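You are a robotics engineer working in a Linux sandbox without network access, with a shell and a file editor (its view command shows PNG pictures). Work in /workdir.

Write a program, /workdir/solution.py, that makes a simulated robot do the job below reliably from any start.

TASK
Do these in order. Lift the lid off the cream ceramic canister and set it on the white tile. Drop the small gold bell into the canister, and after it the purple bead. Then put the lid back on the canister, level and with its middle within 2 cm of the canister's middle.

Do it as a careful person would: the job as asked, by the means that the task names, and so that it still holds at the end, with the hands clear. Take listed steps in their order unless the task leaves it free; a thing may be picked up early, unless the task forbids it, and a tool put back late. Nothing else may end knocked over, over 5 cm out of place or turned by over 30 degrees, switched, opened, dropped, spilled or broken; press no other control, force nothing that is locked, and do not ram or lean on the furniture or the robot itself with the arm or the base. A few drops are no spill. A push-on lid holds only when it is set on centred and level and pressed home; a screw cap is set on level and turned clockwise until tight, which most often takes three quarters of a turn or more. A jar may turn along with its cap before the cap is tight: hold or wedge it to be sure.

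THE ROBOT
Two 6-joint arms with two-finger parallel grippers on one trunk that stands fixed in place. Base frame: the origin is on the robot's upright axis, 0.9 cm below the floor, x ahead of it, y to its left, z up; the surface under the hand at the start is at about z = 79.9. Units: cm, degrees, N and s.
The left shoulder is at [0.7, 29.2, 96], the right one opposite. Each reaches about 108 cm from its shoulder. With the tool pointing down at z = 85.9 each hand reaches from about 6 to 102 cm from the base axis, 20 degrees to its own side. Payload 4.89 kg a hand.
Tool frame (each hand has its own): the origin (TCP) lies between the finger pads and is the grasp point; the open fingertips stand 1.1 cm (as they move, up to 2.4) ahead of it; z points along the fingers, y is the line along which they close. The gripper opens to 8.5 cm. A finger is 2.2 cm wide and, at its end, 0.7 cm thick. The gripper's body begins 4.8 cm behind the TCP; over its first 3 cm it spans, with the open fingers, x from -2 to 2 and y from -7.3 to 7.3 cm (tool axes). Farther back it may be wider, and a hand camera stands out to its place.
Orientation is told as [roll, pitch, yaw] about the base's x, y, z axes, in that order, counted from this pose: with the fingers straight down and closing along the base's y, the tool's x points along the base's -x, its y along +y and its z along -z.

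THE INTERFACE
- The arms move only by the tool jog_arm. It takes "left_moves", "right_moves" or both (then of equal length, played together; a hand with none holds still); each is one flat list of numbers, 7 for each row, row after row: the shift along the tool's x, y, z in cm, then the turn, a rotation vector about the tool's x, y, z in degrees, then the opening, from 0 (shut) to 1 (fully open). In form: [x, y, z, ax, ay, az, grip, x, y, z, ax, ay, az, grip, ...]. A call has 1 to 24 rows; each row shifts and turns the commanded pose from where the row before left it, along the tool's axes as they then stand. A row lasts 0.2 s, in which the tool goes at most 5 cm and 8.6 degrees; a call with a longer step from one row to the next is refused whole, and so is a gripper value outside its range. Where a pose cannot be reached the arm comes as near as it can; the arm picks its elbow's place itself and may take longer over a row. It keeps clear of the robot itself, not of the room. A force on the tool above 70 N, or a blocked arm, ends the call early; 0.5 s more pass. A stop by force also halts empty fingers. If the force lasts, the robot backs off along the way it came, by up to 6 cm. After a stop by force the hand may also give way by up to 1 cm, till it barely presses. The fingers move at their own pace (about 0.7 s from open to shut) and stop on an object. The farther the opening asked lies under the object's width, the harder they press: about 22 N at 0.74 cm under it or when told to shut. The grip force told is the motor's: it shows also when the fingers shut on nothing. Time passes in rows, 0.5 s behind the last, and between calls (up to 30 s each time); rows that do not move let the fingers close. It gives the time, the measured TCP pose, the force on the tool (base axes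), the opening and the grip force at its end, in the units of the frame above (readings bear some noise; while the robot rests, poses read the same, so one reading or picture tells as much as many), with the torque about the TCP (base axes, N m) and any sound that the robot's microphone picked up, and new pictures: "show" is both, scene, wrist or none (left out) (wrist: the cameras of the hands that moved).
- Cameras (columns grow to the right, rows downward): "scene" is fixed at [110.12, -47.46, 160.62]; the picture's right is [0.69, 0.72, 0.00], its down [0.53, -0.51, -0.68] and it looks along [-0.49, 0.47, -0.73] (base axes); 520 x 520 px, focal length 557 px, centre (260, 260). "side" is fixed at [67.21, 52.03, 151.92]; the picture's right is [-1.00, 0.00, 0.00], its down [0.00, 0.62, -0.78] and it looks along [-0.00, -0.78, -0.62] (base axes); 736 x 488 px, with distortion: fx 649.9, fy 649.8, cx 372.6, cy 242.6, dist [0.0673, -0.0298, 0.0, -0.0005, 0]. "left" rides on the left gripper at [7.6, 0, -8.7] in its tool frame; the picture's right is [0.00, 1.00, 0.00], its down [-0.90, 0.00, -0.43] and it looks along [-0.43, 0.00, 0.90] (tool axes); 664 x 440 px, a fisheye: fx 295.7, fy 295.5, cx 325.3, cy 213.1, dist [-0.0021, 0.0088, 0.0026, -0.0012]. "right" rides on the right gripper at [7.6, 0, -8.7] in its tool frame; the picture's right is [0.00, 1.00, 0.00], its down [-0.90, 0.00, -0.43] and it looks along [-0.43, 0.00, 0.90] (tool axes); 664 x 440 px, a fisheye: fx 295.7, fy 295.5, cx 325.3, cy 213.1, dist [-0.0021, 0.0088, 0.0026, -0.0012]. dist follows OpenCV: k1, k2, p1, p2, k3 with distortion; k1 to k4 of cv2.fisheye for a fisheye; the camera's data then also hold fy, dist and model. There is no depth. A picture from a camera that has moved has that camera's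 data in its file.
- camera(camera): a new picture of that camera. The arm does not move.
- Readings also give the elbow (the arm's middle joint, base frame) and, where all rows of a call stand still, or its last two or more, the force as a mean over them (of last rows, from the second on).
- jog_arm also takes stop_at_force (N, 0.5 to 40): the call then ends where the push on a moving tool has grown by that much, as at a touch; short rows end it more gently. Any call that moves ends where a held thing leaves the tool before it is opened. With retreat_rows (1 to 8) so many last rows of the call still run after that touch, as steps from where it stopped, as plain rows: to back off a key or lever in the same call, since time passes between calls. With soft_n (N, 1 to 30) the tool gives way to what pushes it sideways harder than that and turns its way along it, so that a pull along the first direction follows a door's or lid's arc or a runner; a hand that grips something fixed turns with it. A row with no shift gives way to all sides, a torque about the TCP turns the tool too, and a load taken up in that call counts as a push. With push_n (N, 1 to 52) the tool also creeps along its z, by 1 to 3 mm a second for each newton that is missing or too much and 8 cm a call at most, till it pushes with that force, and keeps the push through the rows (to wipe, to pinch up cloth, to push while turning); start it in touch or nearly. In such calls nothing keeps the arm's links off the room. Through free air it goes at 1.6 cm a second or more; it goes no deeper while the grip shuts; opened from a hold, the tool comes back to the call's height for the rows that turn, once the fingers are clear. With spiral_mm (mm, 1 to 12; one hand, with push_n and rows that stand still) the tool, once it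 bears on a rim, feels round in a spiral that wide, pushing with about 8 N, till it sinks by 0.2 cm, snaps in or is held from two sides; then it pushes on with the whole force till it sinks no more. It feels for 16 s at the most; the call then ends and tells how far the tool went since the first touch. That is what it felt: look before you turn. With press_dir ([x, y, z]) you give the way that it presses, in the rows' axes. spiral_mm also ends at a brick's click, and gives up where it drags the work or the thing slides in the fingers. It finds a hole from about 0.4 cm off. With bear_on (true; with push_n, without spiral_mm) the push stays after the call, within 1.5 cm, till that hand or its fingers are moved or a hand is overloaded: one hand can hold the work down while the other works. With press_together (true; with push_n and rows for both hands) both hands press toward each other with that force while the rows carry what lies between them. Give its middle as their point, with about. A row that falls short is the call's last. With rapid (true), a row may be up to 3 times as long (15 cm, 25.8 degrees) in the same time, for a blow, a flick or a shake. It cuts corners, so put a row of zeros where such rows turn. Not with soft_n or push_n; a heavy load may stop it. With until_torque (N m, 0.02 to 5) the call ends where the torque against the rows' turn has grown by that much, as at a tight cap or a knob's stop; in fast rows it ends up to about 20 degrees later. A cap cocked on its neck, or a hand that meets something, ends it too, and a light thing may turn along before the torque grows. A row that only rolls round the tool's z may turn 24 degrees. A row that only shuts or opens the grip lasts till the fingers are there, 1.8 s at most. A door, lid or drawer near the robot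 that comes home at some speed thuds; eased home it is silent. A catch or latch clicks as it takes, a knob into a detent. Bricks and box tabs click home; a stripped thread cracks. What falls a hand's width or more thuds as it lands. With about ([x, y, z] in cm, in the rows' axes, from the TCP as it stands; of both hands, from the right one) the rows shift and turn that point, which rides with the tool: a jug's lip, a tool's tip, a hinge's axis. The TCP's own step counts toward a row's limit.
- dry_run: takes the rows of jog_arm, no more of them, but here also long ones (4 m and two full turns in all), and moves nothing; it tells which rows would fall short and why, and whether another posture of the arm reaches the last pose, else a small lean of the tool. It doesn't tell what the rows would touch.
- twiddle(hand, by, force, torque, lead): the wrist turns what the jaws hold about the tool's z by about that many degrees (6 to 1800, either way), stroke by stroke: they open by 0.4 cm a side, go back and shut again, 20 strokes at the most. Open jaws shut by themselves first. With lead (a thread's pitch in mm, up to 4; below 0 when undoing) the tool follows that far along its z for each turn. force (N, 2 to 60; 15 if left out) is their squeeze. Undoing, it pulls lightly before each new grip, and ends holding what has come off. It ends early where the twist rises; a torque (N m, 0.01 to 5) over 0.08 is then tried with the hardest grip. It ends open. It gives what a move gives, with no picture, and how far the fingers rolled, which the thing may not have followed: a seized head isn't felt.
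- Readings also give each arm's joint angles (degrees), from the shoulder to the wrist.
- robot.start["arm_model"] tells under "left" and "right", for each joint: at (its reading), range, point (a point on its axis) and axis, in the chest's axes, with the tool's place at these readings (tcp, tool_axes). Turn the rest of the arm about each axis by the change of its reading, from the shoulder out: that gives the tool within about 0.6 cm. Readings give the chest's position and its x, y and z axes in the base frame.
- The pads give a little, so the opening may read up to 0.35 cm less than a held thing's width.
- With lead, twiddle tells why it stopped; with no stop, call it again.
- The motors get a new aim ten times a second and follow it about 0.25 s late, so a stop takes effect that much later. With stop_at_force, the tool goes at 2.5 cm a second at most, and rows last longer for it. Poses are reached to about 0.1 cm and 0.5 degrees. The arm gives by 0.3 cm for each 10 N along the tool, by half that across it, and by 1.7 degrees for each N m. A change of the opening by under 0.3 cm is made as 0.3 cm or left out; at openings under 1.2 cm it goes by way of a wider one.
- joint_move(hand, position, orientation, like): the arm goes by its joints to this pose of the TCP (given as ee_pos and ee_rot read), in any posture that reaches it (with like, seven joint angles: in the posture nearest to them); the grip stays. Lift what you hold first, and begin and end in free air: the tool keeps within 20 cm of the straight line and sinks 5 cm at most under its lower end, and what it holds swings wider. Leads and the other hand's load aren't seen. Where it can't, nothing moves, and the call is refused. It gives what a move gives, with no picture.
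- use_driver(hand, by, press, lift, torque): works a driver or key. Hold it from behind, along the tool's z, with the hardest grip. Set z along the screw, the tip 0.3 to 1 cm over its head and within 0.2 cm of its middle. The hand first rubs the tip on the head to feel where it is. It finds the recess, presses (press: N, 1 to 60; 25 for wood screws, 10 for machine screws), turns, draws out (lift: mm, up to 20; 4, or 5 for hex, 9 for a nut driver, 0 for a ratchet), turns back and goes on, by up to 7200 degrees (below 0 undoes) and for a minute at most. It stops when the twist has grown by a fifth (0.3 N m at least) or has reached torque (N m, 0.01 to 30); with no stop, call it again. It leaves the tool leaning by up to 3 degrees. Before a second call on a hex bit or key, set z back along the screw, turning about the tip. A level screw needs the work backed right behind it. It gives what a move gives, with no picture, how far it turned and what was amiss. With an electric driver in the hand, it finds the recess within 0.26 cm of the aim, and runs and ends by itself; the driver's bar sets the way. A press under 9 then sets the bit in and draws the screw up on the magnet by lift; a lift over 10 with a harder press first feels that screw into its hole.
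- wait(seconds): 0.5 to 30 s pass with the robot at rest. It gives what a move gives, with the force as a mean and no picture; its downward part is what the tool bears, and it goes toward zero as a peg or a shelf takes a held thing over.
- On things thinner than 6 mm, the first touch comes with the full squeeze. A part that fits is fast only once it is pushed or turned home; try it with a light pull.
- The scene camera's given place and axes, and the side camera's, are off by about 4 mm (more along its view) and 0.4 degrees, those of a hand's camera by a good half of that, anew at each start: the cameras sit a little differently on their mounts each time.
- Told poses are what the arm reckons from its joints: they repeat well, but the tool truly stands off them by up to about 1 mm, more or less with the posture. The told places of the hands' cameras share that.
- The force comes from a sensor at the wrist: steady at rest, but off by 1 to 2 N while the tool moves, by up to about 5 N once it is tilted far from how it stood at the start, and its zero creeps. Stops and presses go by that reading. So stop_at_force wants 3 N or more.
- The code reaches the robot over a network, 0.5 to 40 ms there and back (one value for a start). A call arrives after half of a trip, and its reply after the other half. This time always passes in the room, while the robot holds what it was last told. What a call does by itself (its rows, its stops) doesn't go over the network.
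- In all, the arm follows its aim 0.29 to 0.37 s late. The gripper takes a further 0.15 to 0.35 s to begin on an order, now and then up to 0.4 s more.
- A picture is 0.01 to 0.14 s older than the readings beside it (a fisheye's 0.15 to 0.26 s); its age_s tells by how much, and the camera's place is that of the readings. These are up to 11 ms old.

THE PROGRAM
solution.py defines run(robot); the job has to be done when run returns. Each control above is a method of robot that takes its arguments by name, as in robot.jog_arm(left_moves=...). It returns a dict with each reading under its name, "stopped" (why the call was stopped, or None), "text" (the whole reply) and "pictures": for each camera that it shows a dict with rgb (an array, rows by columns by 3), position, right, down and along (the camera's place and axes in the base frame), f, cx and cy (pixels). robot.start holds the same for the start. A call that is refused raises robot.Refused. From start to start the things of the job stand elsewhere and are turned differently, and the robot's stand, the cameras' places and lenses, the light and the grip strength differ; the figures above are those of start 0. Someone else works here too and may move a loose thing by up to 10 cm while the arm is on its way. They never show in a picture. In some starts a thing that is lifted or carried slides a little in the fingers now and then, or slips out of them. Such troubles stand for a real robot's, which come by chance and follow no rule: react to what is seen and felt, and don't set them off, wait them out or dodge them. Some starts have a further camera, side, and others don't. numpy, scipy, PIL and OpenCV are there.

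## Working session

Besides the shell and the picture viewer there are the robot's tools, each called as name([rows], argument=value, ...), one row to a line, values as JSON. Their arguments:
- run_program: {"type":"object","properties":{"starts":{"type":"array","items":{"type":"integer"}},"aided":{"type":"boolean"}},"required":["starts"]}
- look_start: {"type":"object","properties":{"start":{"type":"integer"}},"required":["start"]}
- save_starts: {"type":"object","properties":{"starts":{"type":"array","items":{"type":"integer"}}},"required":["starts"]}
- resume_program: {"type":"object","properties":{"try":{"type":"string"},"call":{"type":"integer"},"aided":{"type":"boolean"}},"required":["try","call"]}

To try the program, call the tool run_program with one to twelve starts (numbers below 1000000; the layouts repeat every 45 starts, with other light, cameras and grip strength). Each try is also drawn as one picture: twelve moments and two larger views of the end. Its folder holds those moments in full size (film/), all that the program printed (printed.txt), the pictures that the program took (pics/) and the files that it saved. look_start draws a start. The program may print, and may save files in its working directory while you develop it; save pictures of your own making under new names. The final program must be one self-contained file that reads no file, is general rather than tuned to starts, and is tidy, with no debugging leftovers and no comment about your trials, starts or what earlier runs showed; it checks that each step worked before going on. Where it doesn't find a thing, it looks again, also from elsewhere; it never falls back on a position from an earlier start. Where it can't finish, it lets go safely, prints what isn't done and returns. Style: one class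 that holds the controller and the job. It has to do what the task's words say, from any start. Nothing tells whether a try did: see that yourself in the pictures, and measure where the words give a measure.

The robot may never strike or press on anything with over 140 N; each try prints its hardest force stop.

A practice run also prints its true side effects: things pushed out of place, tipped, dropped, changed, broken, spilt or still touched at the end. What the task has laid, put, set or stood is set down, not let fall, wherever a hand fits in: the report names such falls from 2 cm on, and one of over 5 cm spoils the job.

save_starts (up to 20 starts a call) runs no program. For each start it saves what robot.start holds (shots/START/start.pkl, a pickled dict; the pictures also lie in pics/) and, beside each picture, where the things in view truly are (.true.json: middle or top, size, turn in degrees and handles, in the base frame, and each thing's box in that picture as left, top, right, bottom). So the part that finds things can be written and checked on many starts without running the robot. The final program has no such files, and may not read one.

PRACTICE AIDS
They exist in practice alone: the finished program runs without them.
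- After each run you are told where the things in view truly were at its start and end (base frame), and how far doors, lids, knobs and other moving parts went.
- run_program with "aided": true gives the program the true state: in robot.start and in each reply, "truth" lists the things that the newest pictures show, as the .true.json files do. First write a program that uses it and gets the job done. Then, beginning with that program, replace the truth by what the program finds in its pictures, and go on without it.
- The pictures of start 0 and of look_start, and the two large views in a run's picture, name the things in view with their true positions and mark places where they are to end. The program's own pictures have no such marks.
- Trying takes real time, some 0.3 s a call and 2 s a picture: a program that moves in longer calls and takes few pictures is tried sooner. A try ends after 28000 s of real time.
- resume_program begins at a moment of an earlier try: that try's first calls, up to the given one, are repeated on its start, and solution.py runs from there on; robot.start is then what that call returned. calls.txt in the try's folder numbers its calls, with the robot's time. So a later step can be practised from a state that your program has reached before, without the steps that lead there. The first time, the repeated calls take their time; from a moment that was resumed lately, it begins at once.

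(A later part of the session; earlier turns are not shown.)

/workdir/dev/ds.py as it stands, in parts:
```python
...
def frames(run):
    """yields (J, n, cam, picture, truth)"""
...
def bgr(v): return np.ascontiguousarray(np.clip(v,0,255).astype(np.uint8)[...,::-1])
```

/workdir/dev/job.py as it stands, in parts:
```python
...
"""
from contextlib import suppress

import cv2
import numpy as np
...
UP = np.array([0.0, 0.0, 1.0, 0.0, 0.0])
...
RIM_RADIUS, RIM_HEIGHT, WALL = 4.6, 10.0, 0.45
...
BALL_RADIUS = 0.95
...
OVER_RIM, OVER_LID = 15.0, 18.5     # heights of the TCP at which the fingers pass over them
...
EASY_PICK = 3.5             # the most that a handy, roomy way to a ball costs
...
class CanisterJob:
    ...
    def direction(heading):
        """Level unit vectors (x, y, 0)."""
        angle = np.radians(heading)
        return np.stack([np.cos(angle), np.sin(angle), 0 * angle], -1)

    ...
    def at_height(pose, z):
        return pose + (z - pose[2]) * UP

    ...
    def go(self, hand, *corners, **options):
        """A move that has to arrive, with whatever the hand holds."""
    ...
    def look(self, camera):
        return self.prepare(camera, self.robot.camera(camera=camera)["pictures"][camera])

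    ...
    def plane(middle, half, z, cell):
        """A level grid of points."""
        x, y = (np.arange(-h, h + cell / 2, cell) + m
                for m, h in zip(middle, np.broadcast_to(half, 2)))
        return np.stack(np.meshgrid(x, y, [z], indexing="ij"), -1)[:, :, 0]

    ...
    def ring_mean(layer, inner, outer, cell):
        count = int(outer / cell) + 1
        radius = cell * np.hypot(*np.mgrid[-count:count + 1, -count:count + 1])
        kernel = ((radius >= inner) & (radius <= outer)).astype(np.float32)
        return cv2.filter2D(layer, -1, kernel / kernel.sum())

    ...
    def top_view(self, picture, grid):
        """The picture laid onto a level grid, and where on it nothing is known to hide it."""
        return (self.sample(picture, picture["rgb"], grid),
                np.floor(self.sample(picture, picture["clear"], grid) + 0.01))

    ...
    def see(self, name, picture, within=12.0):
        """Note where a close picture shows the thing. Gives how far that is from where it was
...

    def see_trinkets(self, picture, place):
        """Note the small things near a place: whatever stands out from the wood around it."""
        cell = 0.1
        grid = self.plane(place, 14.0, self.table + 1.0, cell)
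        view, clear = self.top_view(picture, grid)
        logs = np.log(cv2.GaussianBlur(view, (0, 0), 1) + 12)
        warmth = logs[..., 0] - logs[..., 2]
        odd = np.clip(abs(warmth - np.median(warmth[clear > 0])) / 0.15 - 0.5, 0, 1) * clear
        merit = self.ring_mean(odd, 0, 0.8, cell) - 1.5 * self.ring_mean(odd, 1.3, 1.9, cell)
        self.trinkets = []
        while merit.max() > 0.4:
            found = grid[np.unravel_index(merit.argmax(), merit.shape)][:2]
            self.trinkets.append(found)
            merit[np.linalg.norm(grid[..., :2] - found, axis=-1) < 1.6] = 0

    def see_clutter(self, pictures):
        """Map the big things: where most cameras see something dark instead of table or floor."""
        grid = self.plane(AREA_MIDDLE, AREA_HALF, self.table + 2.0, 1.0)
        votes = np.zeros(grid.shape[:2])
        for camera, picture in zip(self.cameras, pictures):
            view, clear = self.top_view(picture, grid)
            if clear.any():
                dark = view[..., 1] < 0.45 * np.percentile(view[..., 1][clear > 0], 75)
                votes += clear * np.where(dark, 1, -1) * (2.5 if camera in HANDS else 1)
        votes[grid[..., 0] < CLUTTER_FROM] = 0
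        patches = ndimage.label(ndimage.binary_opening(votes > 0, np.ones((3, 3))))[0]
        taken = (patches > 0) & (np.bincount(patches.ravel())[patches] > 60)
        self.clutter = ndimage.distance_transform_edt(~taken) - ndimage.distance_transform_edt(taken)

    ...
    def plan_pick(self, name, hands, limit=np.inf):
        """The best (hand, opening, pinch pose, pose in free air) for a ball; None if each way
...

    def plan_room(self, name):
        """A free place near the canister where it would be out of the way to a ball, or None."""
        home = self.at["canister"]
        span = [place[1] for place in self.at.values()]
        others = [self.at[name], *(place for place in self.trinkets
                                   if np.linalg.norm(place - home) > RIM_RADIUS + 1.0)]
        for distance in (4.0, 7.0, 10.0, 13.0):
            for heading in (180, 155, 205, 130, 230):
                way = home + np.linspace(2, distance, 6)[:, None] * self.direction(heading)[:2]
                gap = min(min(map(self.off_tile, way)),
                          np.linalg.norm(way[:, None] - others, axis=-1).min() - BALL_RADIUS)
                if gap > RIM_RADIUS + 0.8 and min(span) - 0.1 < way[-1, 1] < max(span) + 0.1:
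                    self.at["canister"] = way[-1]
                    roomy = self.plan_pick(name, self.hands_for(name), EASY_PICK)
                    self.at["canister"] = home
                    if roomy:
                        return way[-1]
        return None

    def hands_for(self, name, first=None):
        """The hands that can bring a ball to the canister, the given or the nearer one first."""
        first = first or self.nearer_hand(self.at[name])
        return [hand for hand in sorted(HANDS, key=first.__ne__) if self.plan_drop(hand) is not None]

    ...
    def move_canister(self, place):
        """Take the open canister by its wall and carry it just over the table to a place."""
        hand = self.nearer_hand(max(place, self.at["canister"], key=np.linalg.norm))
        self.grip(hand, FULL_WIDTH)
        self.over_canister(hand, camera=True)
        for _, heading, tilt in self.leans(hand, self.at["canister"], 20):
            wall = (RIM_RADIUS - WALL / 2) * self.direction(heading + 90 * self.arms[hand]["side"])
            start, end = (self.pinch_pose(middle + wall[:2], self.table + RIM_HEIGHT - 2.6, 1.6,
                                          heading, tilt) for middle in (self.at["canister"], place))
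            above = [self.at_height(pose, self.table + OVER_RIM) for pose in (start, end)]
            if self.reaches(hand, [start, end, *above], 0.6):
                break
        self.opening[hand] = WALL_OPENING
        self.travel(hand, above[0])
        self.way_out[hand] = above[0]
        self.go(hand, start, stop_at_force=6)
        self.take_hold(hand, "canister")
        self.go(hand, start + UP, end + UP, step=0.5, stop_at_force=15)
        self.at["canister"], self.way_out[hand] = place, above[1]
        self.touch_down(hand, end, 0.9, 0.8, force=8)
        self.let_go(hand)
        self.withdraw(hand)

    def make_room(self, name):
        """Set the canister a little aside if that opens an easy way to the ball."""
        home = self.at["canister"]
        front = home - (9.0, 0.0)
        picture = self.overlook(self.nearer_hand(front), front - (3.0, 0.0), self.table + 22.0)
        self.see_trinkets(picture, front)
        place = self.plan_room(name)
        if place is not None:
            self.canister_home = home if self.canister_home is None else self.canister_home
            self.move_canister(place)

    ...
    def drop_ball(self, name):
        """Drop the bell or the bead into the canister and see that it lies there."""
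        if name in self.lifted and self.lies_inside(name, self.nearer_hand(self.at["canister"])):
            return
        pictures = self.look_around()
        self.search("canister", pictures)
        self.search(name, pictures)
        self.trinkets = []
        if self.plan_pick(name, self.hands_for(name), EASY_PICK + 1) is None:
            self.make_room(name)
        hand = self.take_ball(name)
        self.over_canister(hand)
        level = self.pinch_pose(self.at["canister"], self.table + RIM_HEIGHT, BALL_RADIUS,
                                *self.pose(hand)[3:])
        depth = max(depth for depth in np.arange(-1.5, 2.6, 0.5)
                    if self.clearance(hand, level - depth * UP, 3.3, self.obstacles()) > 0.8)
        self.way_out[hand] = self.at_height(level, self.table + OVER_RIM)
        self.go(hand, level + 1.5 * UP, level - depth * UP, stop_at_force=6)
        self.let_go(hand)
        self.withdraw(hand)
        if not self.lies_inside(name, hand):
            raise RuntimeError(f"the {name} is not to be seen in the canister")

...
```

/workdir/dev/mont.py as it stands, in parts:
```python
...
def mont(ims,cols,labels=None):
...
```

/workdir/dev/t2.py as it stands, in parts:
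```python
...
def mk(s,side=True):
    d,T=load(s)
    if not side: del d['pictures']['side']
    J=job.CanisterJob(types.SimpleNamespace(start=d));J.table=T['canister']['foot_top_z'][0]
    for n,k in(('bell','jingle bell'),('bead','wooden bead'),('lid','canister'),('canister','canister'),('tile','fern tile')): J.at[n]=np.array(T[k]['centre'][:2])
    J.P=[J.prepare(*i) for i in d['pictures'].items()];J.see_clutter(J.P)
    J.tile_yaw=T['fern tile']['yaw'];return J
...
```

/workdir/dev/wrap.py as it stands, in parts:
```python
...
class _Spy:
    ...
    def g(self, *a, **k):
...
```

run_program(starts=[0,2,4,5,7,8,10,12,13,14], aided=true)

```text
start 0: the program ran to its end; ended at 147 s after 105 calls; force stops 0; side effects: none; picture: runs/005_start0/film.png
truly, at the start (base frame, cm): canister lid middle [91.5, -6.0, 91.3], turned -5.0 degrees; fern tile middle [85.3, -24.5, 80.2], turned -159.0 degrees; jingle bell middle [84.6, -12.2, 80.9], turned 130.0 degrees; canister middle [91.5, -6.0, 84.9], turned -5.0 degrees; wooden bead middle [79.6, -7.6, 80.7], turned -120.0 degrees; chalk stick middle [67.6, -49.2, 82.3], turned 144.0 degrees; sewing cabinet lid middle [78.6, -15.0, 79.0], turned to -0.0 degrees (shut 0.0, open 180.0)
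truly, at the end (base frame, cm): canister lid middle [91.5, -5.8, 91.3], turned -10.0 degrees; fern tile middle [85.3, -24.5, 80.2], turned -159.0 degrees; canister middle [91.5, -6.0, 84.9], turned -5.0 degrees; wooden bead middle [93.3, -6.1, 81.1], turned -161.0 degrees; chalk stick middle [67.6, -49.2, 82.3], turned 144.0 degrees; quilting ruler middle [56.3, -54.2, 80.0], turned 174.0 degrees; chalk stick middle [69.3, -50.5, 82.3], turned 144.0 degrees; chalk box middle [69.3, -50.5, 81.5], turned 144.0 degrees; chalk stick middle [71.0, -51.7, 82.3], turned 144.0 degrees
truly, parts that move: sewing cabinet lid turns from 0 (shut) to 180 (open) degrees: -0 at the start, -0 to -0 on the way, -0 at the end; fourth walnut drawer slides from 0 (shut) to 281 (open) mm: 0 at the start, 0 to 0 on the way, 0 at the end
The job is done.

start 2: the program ran to its end; ended at 244 s after 147 calls; force stops 0; side effects: none; picture: runs/005_start2/film.png
truly, at the start (base frame, cm): canister lid middle [86.8, 17.5, 90.8], turned 66.0 degrees; fern tile middle [86.8, -19.9, 79.7], turned 124.0 degrees; jingle bell middle [77.1, 2.8, 80.4], turned -33.0 degrees; canister middle [86.8, 17.5, 84.4], turned 66.0 degrees; wooden bead middle [94.3, 7.0, 80.2], turned -156.0 degrees; chalk stick middle [68.2, -39.9, 81.8], turned 145.0 degrees; chalk stick middle [69.9, -41.1, 81.8], turned 145.0 degrees; chalk box middle [69.9, -41.1, 81.0], turned 145.0 degrees; chalk stick middle [71.7, -42.3, 81.8], turned 145.0 degrees; quilting ruler middle [57.1, -45.0, 79.5], turned 175.0 degrees; pin jar middle [87.6, -46.2, 93.4], turned -115.0 degrees; sewing cabinet lid middle [78.9, -5.6, 78.5], turned to -0.0 degrees (shut 0.0, open 180.0)
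truly, at the end (base frame, cm): canister lid middle [86.7, 17.6, 90.8], turned 57.0 degrees; fern tile middle [86.8, -19.9, 79.7], turned 124.0 degrees; jingle bell middle [86.5, 16.6, 80.4], turned -65.0 degrees; canister middle [86.8, 17.5, 84.4], turned 66.0 degrees; wooden bead middle [85.5, 17.8, 80.6], turned 50.0 degrees; quilting ruler middle [57.1, -45.0, 79.5], turned 175.0 degrees; chalk stick middle [68.2, -39.9, 81.8], turned 145.0 degrees; chalk stick middle [69.9, -41.1, 81.8], turned 145.0 degrees; chalk box middle [69.9, -41.1, 81.0], turned 145.0 degrees; chalk stick middle [71.7, -42.3, 81.8], turned 145.0 degrees; pin jar middle [87.6, -46.2, 93.4], turned -115.0 degrees; ribbon spool middle [75.1, -51.6, 80.5], turned 89.0 degrees
truly, parts that move: sewing cabinet lid turns from 0 (shut) to 180 (open) degrees: -0 at the start, -0 to -0 on the way, -0 at the end
Trying to drop the bead in: the bead has shifted.
Trying to put the lid back on: the lid is not in the fingers.
The job is done.

start 4: the program ran to its end; ended at 170 s after 108 calls; force stops 0; side effects: none; picture: runs/005_start4/film.png
truly, at the start (base frame, cm): canister lid middle [91.6, 4.1, 89.8], turned -175.0 degrees; fern tile middle [96.3, -10.0, 78.7], turned 9.0 degrees; jingle bell middle [93.9, 25.3, 79.4], turned 140.0 degrees; canister middle [91.6, 4.1, 83.4], turned -175.0 degrees; wooden bead middle [89.4, 12.1, 79.2], turned 103.0 degrees; chalk stick middle [75.5, -36.1, 80.8], turned 151.0 degrees; quilting ruler middle [64.9, -42.5, 78.5], turned -179.0 degrees; chalk stick middle [77.3, -37.2, 80.8], turned 151.0 degrees; chalk box middle [77.3, -37.2, 80.0], turned 151.0 degrees
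truly, at the end (base frame, cm): canister lid middle [91.4, 4.2, 89.8], turned -179.0 degrees; fern tile middle [96.3, -10.0, 78.7], turned 9.0 degrees; jingle bell middle [91.2, 3.4, 79.4], turned -126.0 degrees; canister middle [91.6, 4.1, 83.4], turned -175.0 degrees; wooden bead middle [92.7, 4.7, 79.6], turned 61.0 degrees; quilting ruler middle [64.9, -42.5, 78.5], turned -179.0 degrees; chalk stick middle [75.5, -36.1, 80.8], turned 151.0 degrees; chalk stick middle [77.3, -37.2, 80.8], turned 151.0 degrees; chalk box middle [77.3, -37.2, 80.0], turned 151.0 degrees; chalk stick middle [79.2, -38.2, 80.8], turned 151.0 degrees
truly, parts that move: sewing cabinet lid turns from 0 (shut) to 180 (open) degrees: -0 at the start, -0 to -0 on the way, -0 at the end
The job is done.

start 5: the program ran to its end; ended at 160 s after 107 calls; force stops 0; side effects: none; picture: runs/005_start5/film.png
truly, at the start (base frame, cm): canister lid middle [91.6, -12.4, 90.9], turned -1.0 degrees; fern tile middle [86.6, -30.2, 79.8], turned -36.0 degrees; jingle bell middle [93.6, 2.1, 80.5], turned 22.0 degrees; canister middle [91.6, -12.4, 84.5], turned -1.0 degrees; wooden bead middle [101.5, -3.1, 80.3], turned -161.0 degrees; chalk stick middle [73.3, -47.9, 81.9], turned 145.0 degrees
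truly, at the end (base frame, cm): canister lid middle [91.7, -12.3, 90.9], turned -2.0 degrees; fern tile middle [86.6, -30.2, 79.8], turned -36.0 degrees; jingle bell middle [93.0, -14.2, 80.5], turned 109.0 degrees; canister middle [91.6, -12.4, 84.5], turned -1.0 degrees; wooden bead middle [91.0, -13.9, 80.7], turned 95.0 degrees; quilting ruler middle [62.1, -53.0, 79.6], turned 175.0 degrees; chalk stick middle [73.3, -47.9, 81.9], turned 145.0 degrees; chalk stick middle [75.0, -49.1, 81.9], turned 145.0 degrees; chalk box middle [75.0, -49.1, 81.1], turned 145.0 degrees; chalk stick middle [76.7, -50.3, 81.9], turned 145.0 degrees
truly, parts that move: sewing cabinet lid turns from 0 (shut) to 180 (open) degrees: -0 at the start, -0 to -0 on the way, -0 at the end; fourth walnut drawer slides from 0 (shut) to 281 (open) mm: 0 at the start, 0 to 0 on the way, 0 at the end
The job is done.

start 7: the program ran to its end; ended at 153 s after 105 calls; force stops 0; side effects: none; picture: runs/005_start7/film.png
truly, at the start (base frame, cm): canister lid middle [97.6, 10.0, 90.8], turned -85.0 degrees; fern tile middle [94.8, -3.9, 79.7], turned 16.0 degrees; jingle bell middle [83.8, 8.3, 80.4], turned -80.0 degrees; canister middle [97.6, 10.0, 84.4], turned -85.0 degrees; wooden bead middle [83.2, 20.9, 80.2], turned -130.0 degrees
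truly, at the end (base frame, cm): canister lid middle [97.6, 10.0, 90.8], turned -84.0 degrees; fern tile middle [94.8, -3.9, 79.7], turned 16.0 degrees; canister middle [97.6, 10.0, 84.4], turned -85.0 degrees; wooden bead middle [96.3, 8.1, 80.6], turned -42.0 degrees; quilting ruler middle [67.7, -38.7, 79.5], turned -176.0 degrees; chalk stick middle [77.9, -31.9, 81.8], turned 154.0 degrees; chalk stick middle [79.8, -32.8, 81.8], turned 154.0 degrees; chalk box middle [79.8, -32.8, 81.0], turned 154.0 degrees; chalk stick middle [81.7, -33.7, 81.8], turned 154.0 degrees
truly, parts that move: sewing cabinet lid turns from 0 (shut) to 180 (open) degrees: -0 at the start, -0 to -0 on the way, -0 at the end
The job is done.

start 8: the program ran to its end; ended at 177 s after 109 calls; force stops 0; side effects: none; picture: runs/005_start8/film.png
truly, at the start (base frame, cm): canister lid middle [94.7, -1.3, 89.8], turned 26.0 degrees; fern tile middle [92.0, -16.4, 78.7], turned 156.0 degrees; jingle bell middle [89.3, 17.8, 79.3], turned -3.0 degrees; canister middle [94.7, -1.3, 83.4], turned 26.0 degrees; wooden bead middle [94.6, 12.4, 79.2], turned 36.0 degrees; chalk stick middle [73.1, -36.4, 80.8], turned 149.0 degrees
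truly, at the end (base frame, cm): canister lid middle [94.7, -1.2, 89.8], turned 26.0 degrees; fern tile middle [92.0, -16.4, 78.7], turned 156.0 degrees; jingle bell middle [92.8, -0.2, 79.4], turned -177.0 degrees; canister middle [94.7, -1.3, 83.4], turned 26.0 degrees; wooden bead middle [92.5, -2.1, 79.6], turned 72.0 degrees; quilting ruler middle [62.3, -42.3, 78.5], turned 179.0 degrees; chalk stick middle [73.1, -36.4, 80.8], turned 149.0 degrees; chalk stick middle [74.9, -37.5, 80.8], turned 149.0 degrees; chalk box middle [74.9, -37.5, 80.0], turned 149.0 degrees; chalk stick middle [76.7, -38.5, 80.8], turned 149.0 degrees
truly, parts that move: sewing cabinet lid turns from 0 (shut) to 180 (open) degrees: -0 at the start, -0 to -0 on the way, -0 at the end
The job is done.

start 10: the program ran to its end; ended at 164 s after 107 calls; force stops 0; side effects: none; picture: runs/005_start10/film.png
truly, at the start (base frame, cm): canister lid middle [95.0, -1.4, 90.7], turned -130.0 degrees; fern tile middle [91.3, -21.3, 79.6], turned -135.0 degrees; jingle bell middle [89.3, 16.9, 80.3], turned 89.0 degrees; canister middle [95.0, -1.4, 84.3], turned -130.0 degrees; wooden bead middle [84.6, 14.6, 80.1], turned 2.0 degrees
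truly, at the end (base frame, cm): canister lid middle [95.1, -1.3, 90.7], turned -131.0 degrees; fern tile middle [91.3, -21.3, 79.6], turned -135.0 degrees; jingle bell middle [97.4, -0.4, 80.3], turned -29.0 degrees; canister middle [95.0, -1.4, 84.3], turned -130.0 degrees; wooden bead middle [96.2, -2.2, 80.5], turned -101.0 degrees; quilting ruler middle [60.9, -46.5, 79.5], turned 175.0 degrees; chalk stick middle [72.0, -41.4, 81.7], turned 145.0 degrees; chalk stick middle [73.8, -42.6, 81.7], turned 145.0 degrees; chalk box middle [73.8, -42.6, 80.9], turned 145.0 degrees; chalk stick middle [75.5, -43.8, 81.7], turned 145.0 degrees
truly, parts that move: sewing cabinet lid turns from 0 (shut) to 180 (open) degrees: -0 at the start, -0 to -0 on the way, -0 at the end
The job is done.

start 12: the program ran to its end; ended at 158 s after 105 calls; force stops 0; side effects: none; picture: runs/005_start12/film.png
truly, at the start (base frame, cm): canister lid middle [87.3, 10.1, 90.2], turned -131.0 degrees; fern tile middle [85.8, -7.2, 79.1], turned 59.0 degrees; jingle bell middle [79.3, 19.7, 79.8], turned -139.0 degrees; canister middle [87.3, 10.1, 83.8], turned -131.0 degrees; wooden bead middle [82.4, 21.6, 79.6], turned -177.0 degrees; chalk stick middle [74.8, -35.1, 81.2], turned 154.0 degrees; quilting ruler middle [64.7, -42.0, 78.9], turned -176.0 degrees; chalk stick middle [76.7, -36.0, 81.2], turned 154.0 degrees; chalk box middle [76.7, -36.0, 80.4], turned 154.0 degrees; chalk stick middle [78.6, -36.9, 81.2], turned 154.0 degrees
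truly, at the end (base frame, cm): canister lid middle [80.9, 12.2, 90.2], turned -132.0 degrees; fern tile middle [85.8, -7.2, 79.1], turned 59.0 degrees; jingle bell middle [79.4, 10.3, 79.8], turned 62.0 degrees; canister middle [81.0, 12.1, 83.8], turned -131.0 degrees; wooden bead middle [81.7, 10.2, 80.0], turned -124.0 degrees; quilting ruler middle [64.7, -42.0, 78.9], turned -176.0 degrees; chalk stick middle [74.8, -35.1, 81.2], turned 154.0 degrees; chalk stick middle [76.7, -36.0, 81.2], turned 154.0 degrees; chalk box middle [76.7, -36.0, 80.4], turned 154.0 degrees; chalk stick middle [78.6, -36.9, 81.2], turned 154.0 degrees
truly, parts that move: sewing cabinet lid turns from 0 (shut) to 180 (open) degrees: -0 at the start, -0 to -0 on the way, -0 at the end; fourth walnut drawer slides from 0 (shut) to 281 (open) mm: 0 at the start, 0 to 0 on the way, 0 at the end
The job is done.

start 13: the program ran to its end; ended at 243 s after 187 calls; force stops 0; side effects: jingle bell on the floor; picture: runs/005_start13/film.png
truly, at the start (base frame, cm): canister lid middle [87.3, 4.9, 89.6], turned -174.0 degrees; fern tile middle [86.1, -13.3, 78.5], turned 54.0 degrees; jingle bell middle [84.5, 29.8, 79.2], turned 48.0 degrees; canister middle [87.3, 4.9, 83.2], turned -174.0 degrees; wooden bead middle [93.1, 17.3, 79.0], turned -132.0 degrees
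truly, at the end (base frame, cm): canister lid middle [86.2, -13.2, 80.7], turned -177.0 degrees; fern tile middle [86.1, -13.3, 78.5], turned 54.0 degrees; canister middle [79.7, 11.4, 83.2], turned -174.0 degrees; wooden bead middle [93.1, 17.3, 79.0], turned -132.0 degrees; quilting ruler middle [62.3, -38.8, 78.3], turned -180.0 degrees; chalk stick middle [73.0, -32.8, 80.6], turned 150.0 degrees; chalk stick middle [74.8, -33.8, 80.6], turned 150.0 degrees; chalk box middle [74.8, -33.8, 79.8], turned 150.0 degrees; chalk stick middle [76.6, -34.9, 80.6], turned 150.0 degrees
truly, parts that move: sewing cabinet lid turns from 0 (shut) to 180 (open) degrees: -0 at the start, -0 to -0 on the way, -0 at the end
Trying to drop the bell in: the bell is not in the fingers.
Trying to drop the bell in: the bell is nowhere to be seen.
Trying to drop the bell in: the bell is nowhere to be seen.
Trying to drop the bell in: the bell is nowhere to be seen.
Trying to drop the bell in: the bell is nowhere to be seen.
Trying to drop the bell in: the bell is nowhere to be seen.
Not done: drop the bell in; drop the bead in; have the canister in its place; put the lid back on.

start 14: the program ran to its end; ended at 218 s after 148 calls; force stops 0; side effects: none; picture: runs/005_start14/film.png
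truly, at the start (base frame, cm): canister lid middle [89.6, 10.5, 91.3], turned -87.0 degrees; fern tile middle [87.6, -3.1, 80.2], turned -172.0 degrees; jingle bell middle [95.3, 18.5, 80.9], turned -137.0 degrees; canister middle [89.6, 10.5, 84.9], turned -87.0 degrees; wooden bead middle [102.4, 10.9, 80.7], turned -155.0 degrees; chalk stick middle [79.0, -30.1, 82.3], turned 153.0 degrees; quilting ruler middle [68.6, -36.7, 80.1], turned -177.0 degrees; chalk stick middle [80.9, -31.0, 82.3], turned 153.0 degrees; chalk box middle [80.9, -31.0, 81.5], turned 153.0 degrees; chalk stick middle [82.7, -32.0, 82.3], turned 153.0 degrees; pin jar middle [99.0, -33.6, 94.0], turned -107.0 degrees; ribbon spool middle [87.4, -40.7, 81.0], turned 97.0 degrees
truly, at the end (base frame, cm): canister lid middle [90.3, 10.5, 91.3], turned -86.0 degrees; fern tile middle [87.6, -3.1, 80.2], turned -172.0 degrees; canister middle [90.3, 10.4, 84.9], turned -72.0 degrees; wooden bead middle [89.5, 11.9, 81.1], turned 31.0 degrees; quilting ruler middle [68.6, -36.7, 80.1], turned -177.0 degrees; chalk stick middle [79.0, -30.1, 82.3], turned 153.0 degrees; chalk stick middle [80.9, -31.0, 82.3], turned 153.0 degrees; chalk box middle [80.9, -31.0, 81.5], turned 153.0 degrees; chalk stick middle [82.7, -32.0, 82.3], turned 153.0 degrees
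truly, parts that move: sewing cabinet lid turns from 0 (shut) to 180 (open) degrees: -0 at the start, -0 to -0 on the way, -0 at the end; fourth walnut drawer slides from 0 (shut) to 281 (open) mm: 0 at the start, 0 to 0 on the way, 0 at the end
Trying to drop the bell in: the bell has shifted.
The job is done.
```

```bash
cd /workdir; cut -c1-230 runs/005_start13/log.txt | grep -v "cam \|spot_near\|fit_circle" | sed -n '/open_canister/,/recover/p' | tail -32; echo ======; cut -c1-230 runs/005_start2/log.txt | grep -v "cam \|spot_near\|fit_circle" | grep -B22 -A22 "!! close_canister"
```

```text
* open_canister [] None 
* spot ['canister'] (([87.25,  5.  ]), (0.8258689)) 
* search ['canister'] 88.0405311324658 at [87.25  5.  ] ERR [-0.05  0.1 ]
* spot ['bell'] (([84.  , 29.75]), (1.0968949)) 
* search ['bell'] 78.9905311324658 at [84.   29.75] ERR [-0.5  -0.05]
* plan_pick ['bell'] ('left', 3.9, ([ 83.7 ,  29.85,  80.81, -18.93,  17.5 ]), ([ 83.7 ,  29.85,  93.04, -18.93,  17.5 ])) 
* plan_pick ['bell'] ('left', 3.9, ([ 83.7 ,  29.85,  80.81, -18.93,  17.5 ]), ([ 83.7 ,  29.85,  93.04, -18.93,  17.5 ])) 
    32 . 52.5 l [85.94, -12.94, 96.54] [-0.3, 22.7, 135.0] F [-0.2, -0.3, -1.1] w 8.52 
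    33 . 55.4 l [83.55, 29.81, 93.0] [0.0, 17.5, 161.1] F [-0.1, -0.6, -0.5] w 8.52 
* see ['bell'] 0.6324555320340444 at [84.6  29.95] ERR [0.1  0.15]
* see ['canister'] 0.20610200335537676 at [87.41  4.86] ERR [ 0.11 -0.04]
* see_trinkets [] None [[96.5, 20.7], [93.1, 17.9], [74.1, 16.0]]
* plan_pick ['bell'] ('left', 3.9, ([ 84.3 ,  30.05,  80.81, -18.72,  17.5 ]), ([ 84.3 ,  30.05,  93.04, -18.72,  17.5 ])) 
    35 . 57.2 l [84.32, 30.09, 93.08] [-0.1, 17.4, 161.6] F [0.1, -0.2, -0.4] w 3.96 
    36 . 61.6 l [84.25, 30.07, 83.83] [0.3, 17.4, 161.3] F [-0.1, 0.3, -0.8] w 3.96 
* see ['bell'] 0.10000000000003695 at [84.6  29.85] ERR [0.1  0.05]
    38 . 63.6 l [84.3, 29.94, 81.14] [-0.2, 17.4, 161.2] F [0.5, 0.4, -0.6] w 3.96 
    39 . 65.9 l [84.32, 29.92, 80.63] [0.3, 17.4, 161.3] F [0.4, 0.3, 0.6] w 3.96 stopped in row 9 (left hand): TOUCH; the commanded pose now lies on the row's line, as far along as the tool got
* touch_down ['left'] 0.09292659777989343 tableERR -0.16
    40 . 66.8 l [84.3, 29.92, 80.88] [-0.3, 17.9, 161.2] F [0.1, 0.2, -0.8] w 3.96 
    41 . 68.3 l [84.3, 29.92, 80.89] [-0.3, 17.9, 161.2] F [0.1, 0.2, -0.3] w 1.2 
    42 . 69.5 l [84.25, 30.08, 83.76] [0.3, 17.4, 161.3] F [0.1, 0.6, -0.2] w 1.2 
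    43 . 71.3 l [84.32, 30.03, 93.12] [-0.2, 17.4, 161.2] F [0.1, 0.0, -0.5] w 0.0 stopped in row 5 (left hand): the held thing left the tool; the commanded pose is now the measured one heard: thud
!! drop_ball ['bell'] the bell is not in the fingers
    45 . 74.1 l [84.32, 30.03, 93.09] [-0.2, 17.4, 161.2] F [0.5, 0.0, -0.7] w 0.6 
    46 . 75.4 l [84.32, 30.03, 93.1] [-0.2, 17.4, 161.2] F [0.2, 0.4, -0.4] w 1.39 
    47 . 76.3 l [84.32, 30.03, 93.1] [-0.2, 17.4, 161.2] F [0.0, 0.1, -0.4] w 1.39 
    48 . 78.7 l [49.97, 34.05, 110.95] [0.3, 0.5, 165.3] F [-0.1, -0.3, 0.3] w 1.39 
* recover [] None 
======
        true wooden bead [85.5, 17.8, 80.6] yaw 50.0 tilt 73
* see ['canister'] 0.09488558500071798 at [86.75 17.63] ERR [-0.05  0.13]
* lies_inside ['bead', 'left'] True 
* drop_ball ['bead'] None 
* plan_lid [] ('right', (41.45719634760969), (30.0)) 
    96 . 162.0 r [49.9, -33.79, 112.07] [0.2, 0.1, -140.2] F [0.3, -0.4, 0.7] w 8.51 
    97 . 164.5 l [49.96, 33.97, 112.2] [-0.4, 0.4, 164.6] F [0.6, 0.1, -0.4] w 8.47 
    98 . 168.6 r [86.26, 17.24, 97.6] [0.2, 29.7, -138.2] F [-0.5, -0.5, -2.1] w 8.51 
* see ['canister'] 0.11042798345602761 at [86.85 17.67] ERR [0.05 0.17]
    100 . 171.4 r [86.45, -19.85, 97.47] [-0.4, 30.3, -139.0] F [-0.5, -0.4, -1.1] w 8.51 
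* see ['lid'] 0.1885535969997506 at [ 86.94 -19.69] ERR [0.04 0.01]
    102 . 176.0 r [86.55, -20.02, 88.57] [0.3, 30.3, -138.2] F [-0.5, -0.4, -2.1] w 8.51 
* see ['lid'] 0.10306770748805666 at [ 86.93 -19.59] ERR [0.03 0.11]
* lid_rise [] 0.2523327607055421 
    104 . 177.6 r [86.54, -19.99, 87.74] [-0.2, 29.7, -138.8] F [-0.2, -1.1, -1.6] w 4.14 
    105 . 179.5 r [86.57, -19.88, 85.08] [-0.2, 29.7, -138.8] F [0.0, -1.1, -1.3] w 4.14 
    106 . 182.7 r [86.54, -19.93, 84.29] [0.4, 30.2, -138.5] F [0.0, -0.6, -0.8] w 4.22 stopped in row 13 (right hand): TOUCH; the commanded pose now lies on the row's line, as far along as the tool got
* touch_down ['right'] -0.016256450902886854 tableERR -0.22
    107 . 183.6 r [86.53, -19.9, 84.72] [-0.1, 30.2, -138.3] F [0.0, -0.2, -2.4] w 4.14 
    108 . 185.1 r [86.52, -19.9, 84.73] [-0.1, 30.2, -138.3] F [-0.3, -0.3, -2.1] w 2.2 
    109 . 186.4 r [86.5, -19.89, 86.26] [-0.1, 30.2, -138.3] F [-0.2, -0.3, -3.1] w 2.2 
    110 . 188.0 r [86.53, -20.02, 95.84] [-0.1, 29.8, -138.8] F [-0.9, 0.3, -2.3] w 0.0 stopped in row 6 (right hand): the held thing left the tool; the commanded pose is now the measured one
!! close_canister [] the lid is not in the fingers
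    112 . 190.8 r [86.53, -20.01, 95.83] [-0.1, 29.8, -138.8] F [-0.6, 0.0, -2.2] w 0.61 
    113 . 192.1 r [86.53, -20.01, 95.83] [-0.1, 29.8, -138.8] F [-0.4, 0.1, -2.6] w 1.41 
    114 . 193.0 r [86.52, -20.0, 97.68] [-0.1, 29.8, -138.8] F [-0.1, -0.5, -2.5] w 1.41 
    115 . 195.7 r [49.99, -34.16, 111.99] [0.0, 0.4, -146.2] F [0.6, 0.6, -0.2] w 1.41 
* recover [] None 
* spot ['lid'] (([ 86.75, -19.75]), (1.2272631)) 
* spot ['lid'] (([ 89.25, -11.25]), (0.29547802)) 
* search ['lid'] 80.87862930148701 at [ 86.75 -19.75] ERR [-0.25 -0.05]
* spot ['canister'] (([87.  , 17.75]), (0.9084341)) 
* search ['canister'] 89.178629301487 at [87.   17.75] ERR [0.2  0.25]
* plan_lid [] ('right', (46.42704163645809), (32.5)) 
    120 . 198.2 r [50.0, -34.15, 112.06] [0.0, 0.2, -146.1] F [0.3, 0.5, 0.1] w 8.51 
    121 . 202.3 r [86.69, 17.24, 97.6] [0.0, 32.3, -133.9] F [-0.4, 0.4, -2.0] w 8.51 
* see ['canister'] 0.14231293239878737 at [86.86 17.72] ERR [0.06 0.22]
    123 . 205.0 r [86.52, -20.16, 97.65] [0.1, 32.8, -133.4] F [-0.4, -0.1, -1.9] w 8.51 
* see ['lid'] 0.27024786124008915 at [ 87.01 -19.67] ERR [0.01 0.03]
    125 . 209.6 r [86.61, -20.11, 88.61] [0.1, 32.2, -133.4] F [-0.6, 0.3, -1.5] w 8.47 
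* see ['lid'] 0.09788400918821721 at [ 87.03 -19.57] ERR [0.03 0.13]
* lid_rise [] 0.235626597672578 
    127 . 211.3 r [86.63, -19.97, 87.7] [0.2, 32.7, -133.4] F [-0.8, -0.6, -1.1] w 4.14 
    128 . 213.2 r [86.56, -20.02, 84.93] [-0.4, 32.8, -133.7] F [-0.1, -0.5, -1.2] w 4.14 
    129 . 216.2 r [86.55, -20.02, 84.3] [0.2, 32.2, -133.4] F [0.2, -0.3, -0.3] w 4.22 stopped in row 12 (right hand): TOUCH; the commanded pose now lies on the row's line, as far along as the tool got
```

View /workdir/runs/005_start13/film.png

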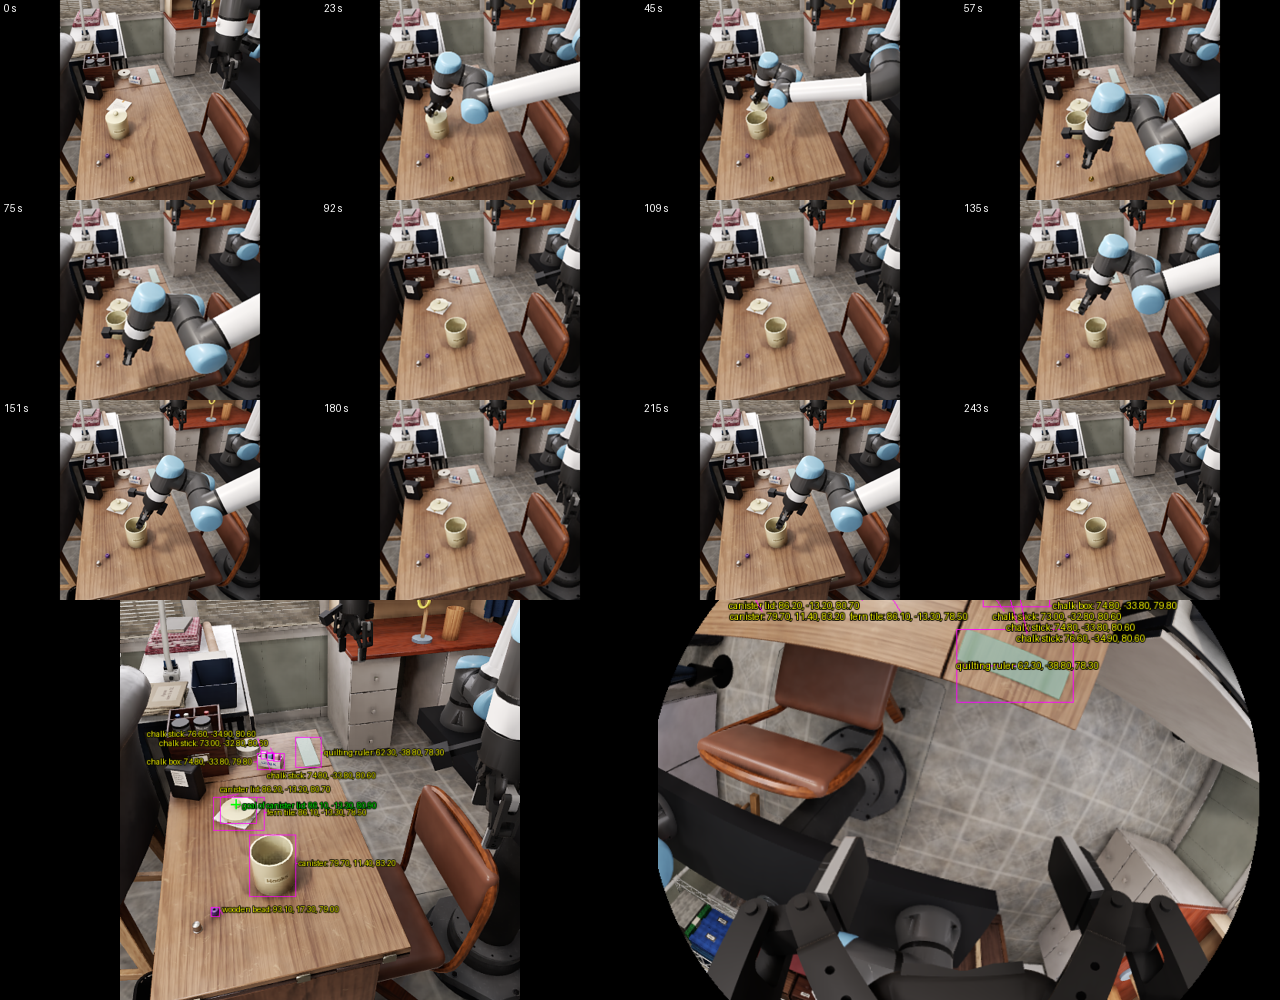

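```bash
cd /workdir/dev && python3 - <<'E'
s=open('job.py').read()
old=s[s.index("            wall = (RIM_RADIUS - WALL / 2) * self.direction"):s.index("            above = [self.at_height(pose, self.table + OVER_RIM)")]
new='''            wall = ((RIM_RADIUS - WALL / 2) * self.direction(heading + 90 * self.arms[hand]["side"])
                    - 1.5 * np.sin(np.radians(tilt)) * self.direction(heading))[:2]
            start, end = (np.array([*(middle + wall), self.table + RIM_HEIGHT + 0.2, heading, tilt])
                          for middle in (self.at["canister"], place))
'''
s=s.replace(old,new)
s=s.replace('''        self.go(hand, level + 1.5 * UP, level - depth * UP, stop_at_force=6)
''','''        self.go(hand, level + 1.5 * UP, level - depth * UP, stop_at_force=6)
        if self.see("canister", self.look(hand), within=3.0) > 1.5:
            raise RuntimeError("the canister has shifted")
''')
open('job.py','w').write(s)
E
cat > t7.py <<'E'
from t2 import *
from multiprocessing import Pool
def f(a):
    s,r,ang=a;J=mk(s);J.at['lid']=J.at['tile'];J.lid_foot=.6;n='bead';c=J.at['canister'];J.at[n]=c+r*J.direction(ang)[:2];o=''
    t=time.time()
    if np.linalg.norm(J.at[n]-J.at['lid'])<5.6: return '     -      '
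    if J.plan_pick(n,J.hands_for(n),job.EASY_PICK+1) is None:
        p=J.plan_room(n);o+='R%s'%('X' if p is None else '%.0f'%np.linalg.norm(p-c))
        if p is not None: J.at['canister']=p
    q=J.plan_pick(n,J.hands_for(n))
    return '%-3s%-9s'%(o,'NONE' if q is None else '%s%d/%d'%(q[0][0],q[2][3],q[2][4]))
A=list(range(0,360,45))
with Pool(os.cpu_count()) as P:
  for s in(0,7,11,16):
    for r in(5.6,7.5):
        print(s,r,' '.join(P.map(f,[(s,r,a) for a in A])),flush=True)
E
nproc; time python3 t7.py; cat job.py wrap.py > ../solution.py
```

```text
2
0 5.6 R7 r36/17    R4 l-76/35   R4 l-86/27   RX NONE      RX NONE      RX NONE      RX NONE      R7 r79/25   
0 7.5 R7 r36/22    R4 l-75/37      l-75/17      l-38/17      r4/17        r30/17       r78/17    R7 r18/17   
7 5.6 R10l-33/30   R7 l-71/40   R4 l-81/32   RX NONE      RX NONE      RX NONE      RX NONE      R13l-30/27  
7 7.5 R7 l-52/45   R4 l-60/35      l-74/22      l-32/17      l0/17        r68/22    RX r60/37    R13l-31/32  
11 5.6 R7 l-36/17   R4 l-79/40   R4 l-84/17   RX NONE      RX NONE      RX NONE      R4 r59/30    R7 l35/32   
11 7.5 R7 l-36/22   R4 l-73/32      l-78/17      l-30/17      l0/17        r41/17       r73/35    R4 r43/45   
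16 5.6 R7 r38/12    R4 l-92/25   R4 l-87/17   RX NONE      RX NONE      RX NONE      R4 r91/17    R4 r101/32  
16 7.5 R4 r87/35    R4 l-86/22      l-76/17      l-39/17      r7/17        r32/17       r75/17    R4 r90/17   
real	2m41.338s
user	4m49.821s
sys	0m0.544s
```

```bash
cd /workdir/dev && python3 - <<'E'
s=open('job.py').read()
old=s[s.index("    def plan_room(self"):s.index("    def hands_for(self")]
new='''    def plan_room(self, name, picture):
        """A free place near the canister where it would be out of the way to a ball, or None."""
        home = self.at["canister"]
        others = [self.at[name], *(place for place in self.trinkets
                                   if np.linalg.norm(place - home) > RIM_RADIUS + 1.0)]
        for distance, heading in product((4, 7, 10, 13), (180, 150, 210, 120, 240, 90, 270)):
            way = home + np.linspace(3, distance, 6)[:, None] * self.direction(heading)[:2]
            gap = min(min(map(self.off_tile, way)),
                      np.linalg.norm(way[:, None] - others, axis=-1).min() - BALL_RADIUS)
            if gap > RIM_RADIUS + 0.7 and self.has_footing(picture, way[-1]):
                self.at["canister"] = way[-1]
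                roomy = self.plan_pick(name, self.hands_for(name), EASY_PICK)
                self.at["canister"] = home
                if roomy:
                    return way[-1]
        return None

'''
s=s.replace(old,new)
s=s.replace("from contextlib import suppress\n","from contextlib import suppress\nfrom itertools import product\n")
s=s.replace("place = self.plan_room(name)\n","place = self.plan_room(name, picture)\n")
s=s.replace('''    def see_clutter(self, pictures):''','''    def has_footing(self, picture, place):
        """Whether wood, not grey floor, shows all around where the canister is to stand."""
        view, clear = self.top_view(picture, self.plane(place, RIM_RADIUS, self.table, 0.2))
        _, green, blue = np.moveaxis(np.log(view + 12), -1, 0)
        return np.mean(clear * (green - blue > np.percentile(green - blue, 60) - 0.13)) > 0.85

    def see_clutter(self, pictures):''')
open('job.py','w').write(s)
E
cat > t8.py <<'E'
from ds import *
ims=[];lab=[]
for run in sorted(glob.glob('/workdir/runs/005*')):
  for J,n,cam,p,T in frames(run):
    c=T['canister'][:2];g=J.plane(c,20,J.table,.2);v,cl=J.top_view(p,g);im=bgr(v)
    for i in range(25,176,10):
      for j in range(25,176,10):
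        cv2.circle(im,(j,i),1,(0,160,0) if J.has_footing(p,g[i,j,:2]) else (0,0,255),-1)
    ims.append(cv2.resize(im,None,fx=1.4,fy=1.4));lab.append(run.split('start')[1]);break
cv2.imwrite('m1.png',mont(ims,5,lab))
E
python3 t8.py; cat job.py wrap.py > ../solution.py
```

```text
(no output)
```

View /workdir/dev/m1.png

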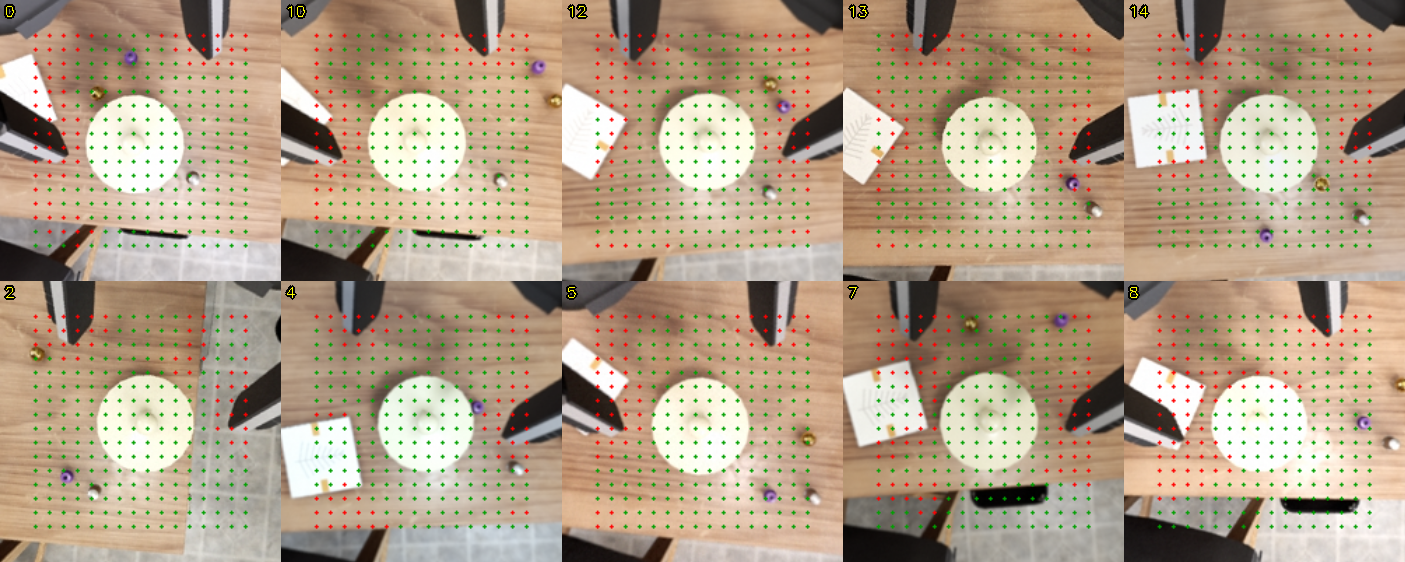

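```bash
cd /workdir/dev && python3 - <<'E'
s=open('job.py').read()
old=s[s.index("    def see_trinkets(self"):s.index("    def see_clutter(self")]
new='''    def unlike_wood(self, picture, grid):
        """For each cell, from 0 to 1: how far its tint is from that of the table around."""
        view, clear = self.top_view(picture, grid)
        logs = np.log(cv2.GaussianBlur(view, (0, 0), 1) + 12)
        warmth = logs[..., 0] - logs[..., 2]
        return np.clip(abs(warmth - np.median(warmth[clear > 0])) / 0.15 - 0.5, 0, 1) * clear

    def see_trinkets(self, picture, place):
        """Note the small things near a place: whatever stands out from the wood around it."""
        cell = 0.1
        grid = self.plane(place, 14.0, self.table + 1.0, cell)
        odd = self.unlike_wood(picture, grid)
        merit = self.ring_mean(odd, 0, 0.8, cell) - 1.5 * self.ring_mean(odd, 1.3, 1.9, cell)
        self.trinkets = []
        while merit.max() > 0.4:
            found = grid[np.unravel_index(merit.argmax(), merit.shape)][:2]
            self.trinkets.append(found)
            merit[np.linalg.norm(grid[..., :2] - found, axis=-1) < 1.6] = 0

    def has_footing(self, picture, place):
        """Whether bare table, and no floor, shows where the canister is to stand."""
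        grid = self.plane(self.at["canister"] - (8.0, 0.0), 20.0, self.table, 0.25)
        there, here = (np.linalg.norm(grid[..., :2] - middle, axis=-1)
                       for middle in (place, self.at["canister"]))
        footprint = (there < RIM_RADIUS + 1.0) & (here > RIM_RADIUS + 2.5)
        return np.mean(self.unlike_wood(picture, grid)[footprint] == 1) < 0.15

'''
s=s.replace(old,new)
open('job.py','w').write(s)
s=open('t8.py').read().replace("im=bgr(v)","im=bgr(v);J.at['canister']=c").replace("        cv2.circle","        if np.hypot(i-100,j-100)>18: cv2.circle")
open('t8.py','w').write(s)
E
python3 t8.py; cat job.py wrap.py > ../solution.py
```

```text
(no output)
```

View /workdir/dev/m1.png

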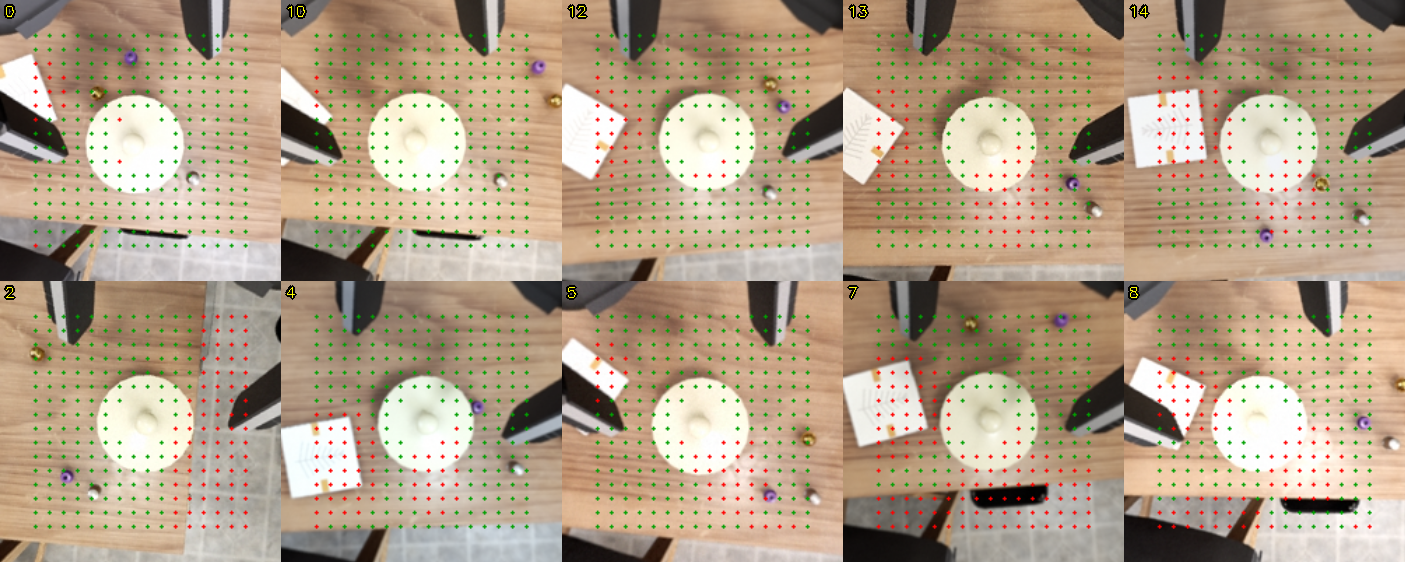

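```bash
cd /workdir/dev && sed -i 's/\[footprint\] == 1) < 0.15/[footprint] > 0.5) < 0.2/' job.py && cat > t8.py <<'E'
from ds import *
for run in sorted(glob.glob('/workdir/runs/00[45]*')):
  for J,n,cam,p,T in frames(run):
    c=J.at['canister']=T['canister'][:2]
    if (run.endswith('t2') and n<5) or (cam in job.HANDS and abs(p['position'][2]-J.table-33)<1.5 and -11<(p['position'][0]-c[0])<-6 and abs(p['position'][1]-c[1])<4):
      print(run[-12:],n,[''.join('.Y'[int(J.has_footing(p,c+d*J.direction(h)[:2]))] for h in range(90,271,30)) for d in(4,7,10,13)])
E
python3 t8.py; cat job.py wrap.py > ../solution.py
```

```text
/004_start16 81 ['...YYYY', '..YYYY.', '..YYYY.', '.YYYYY.']
s/004_start2 4 ['....YYY', '....YYY', '....YYY', '...YYYY']
/005_start14 75 ['..YYYY.', 'YYYYY..', 'YYYYY..', 'YYYYY..']
s/005_start2 4 ['....YYY', '....YYY', '....YYY', '...YYYY']
```

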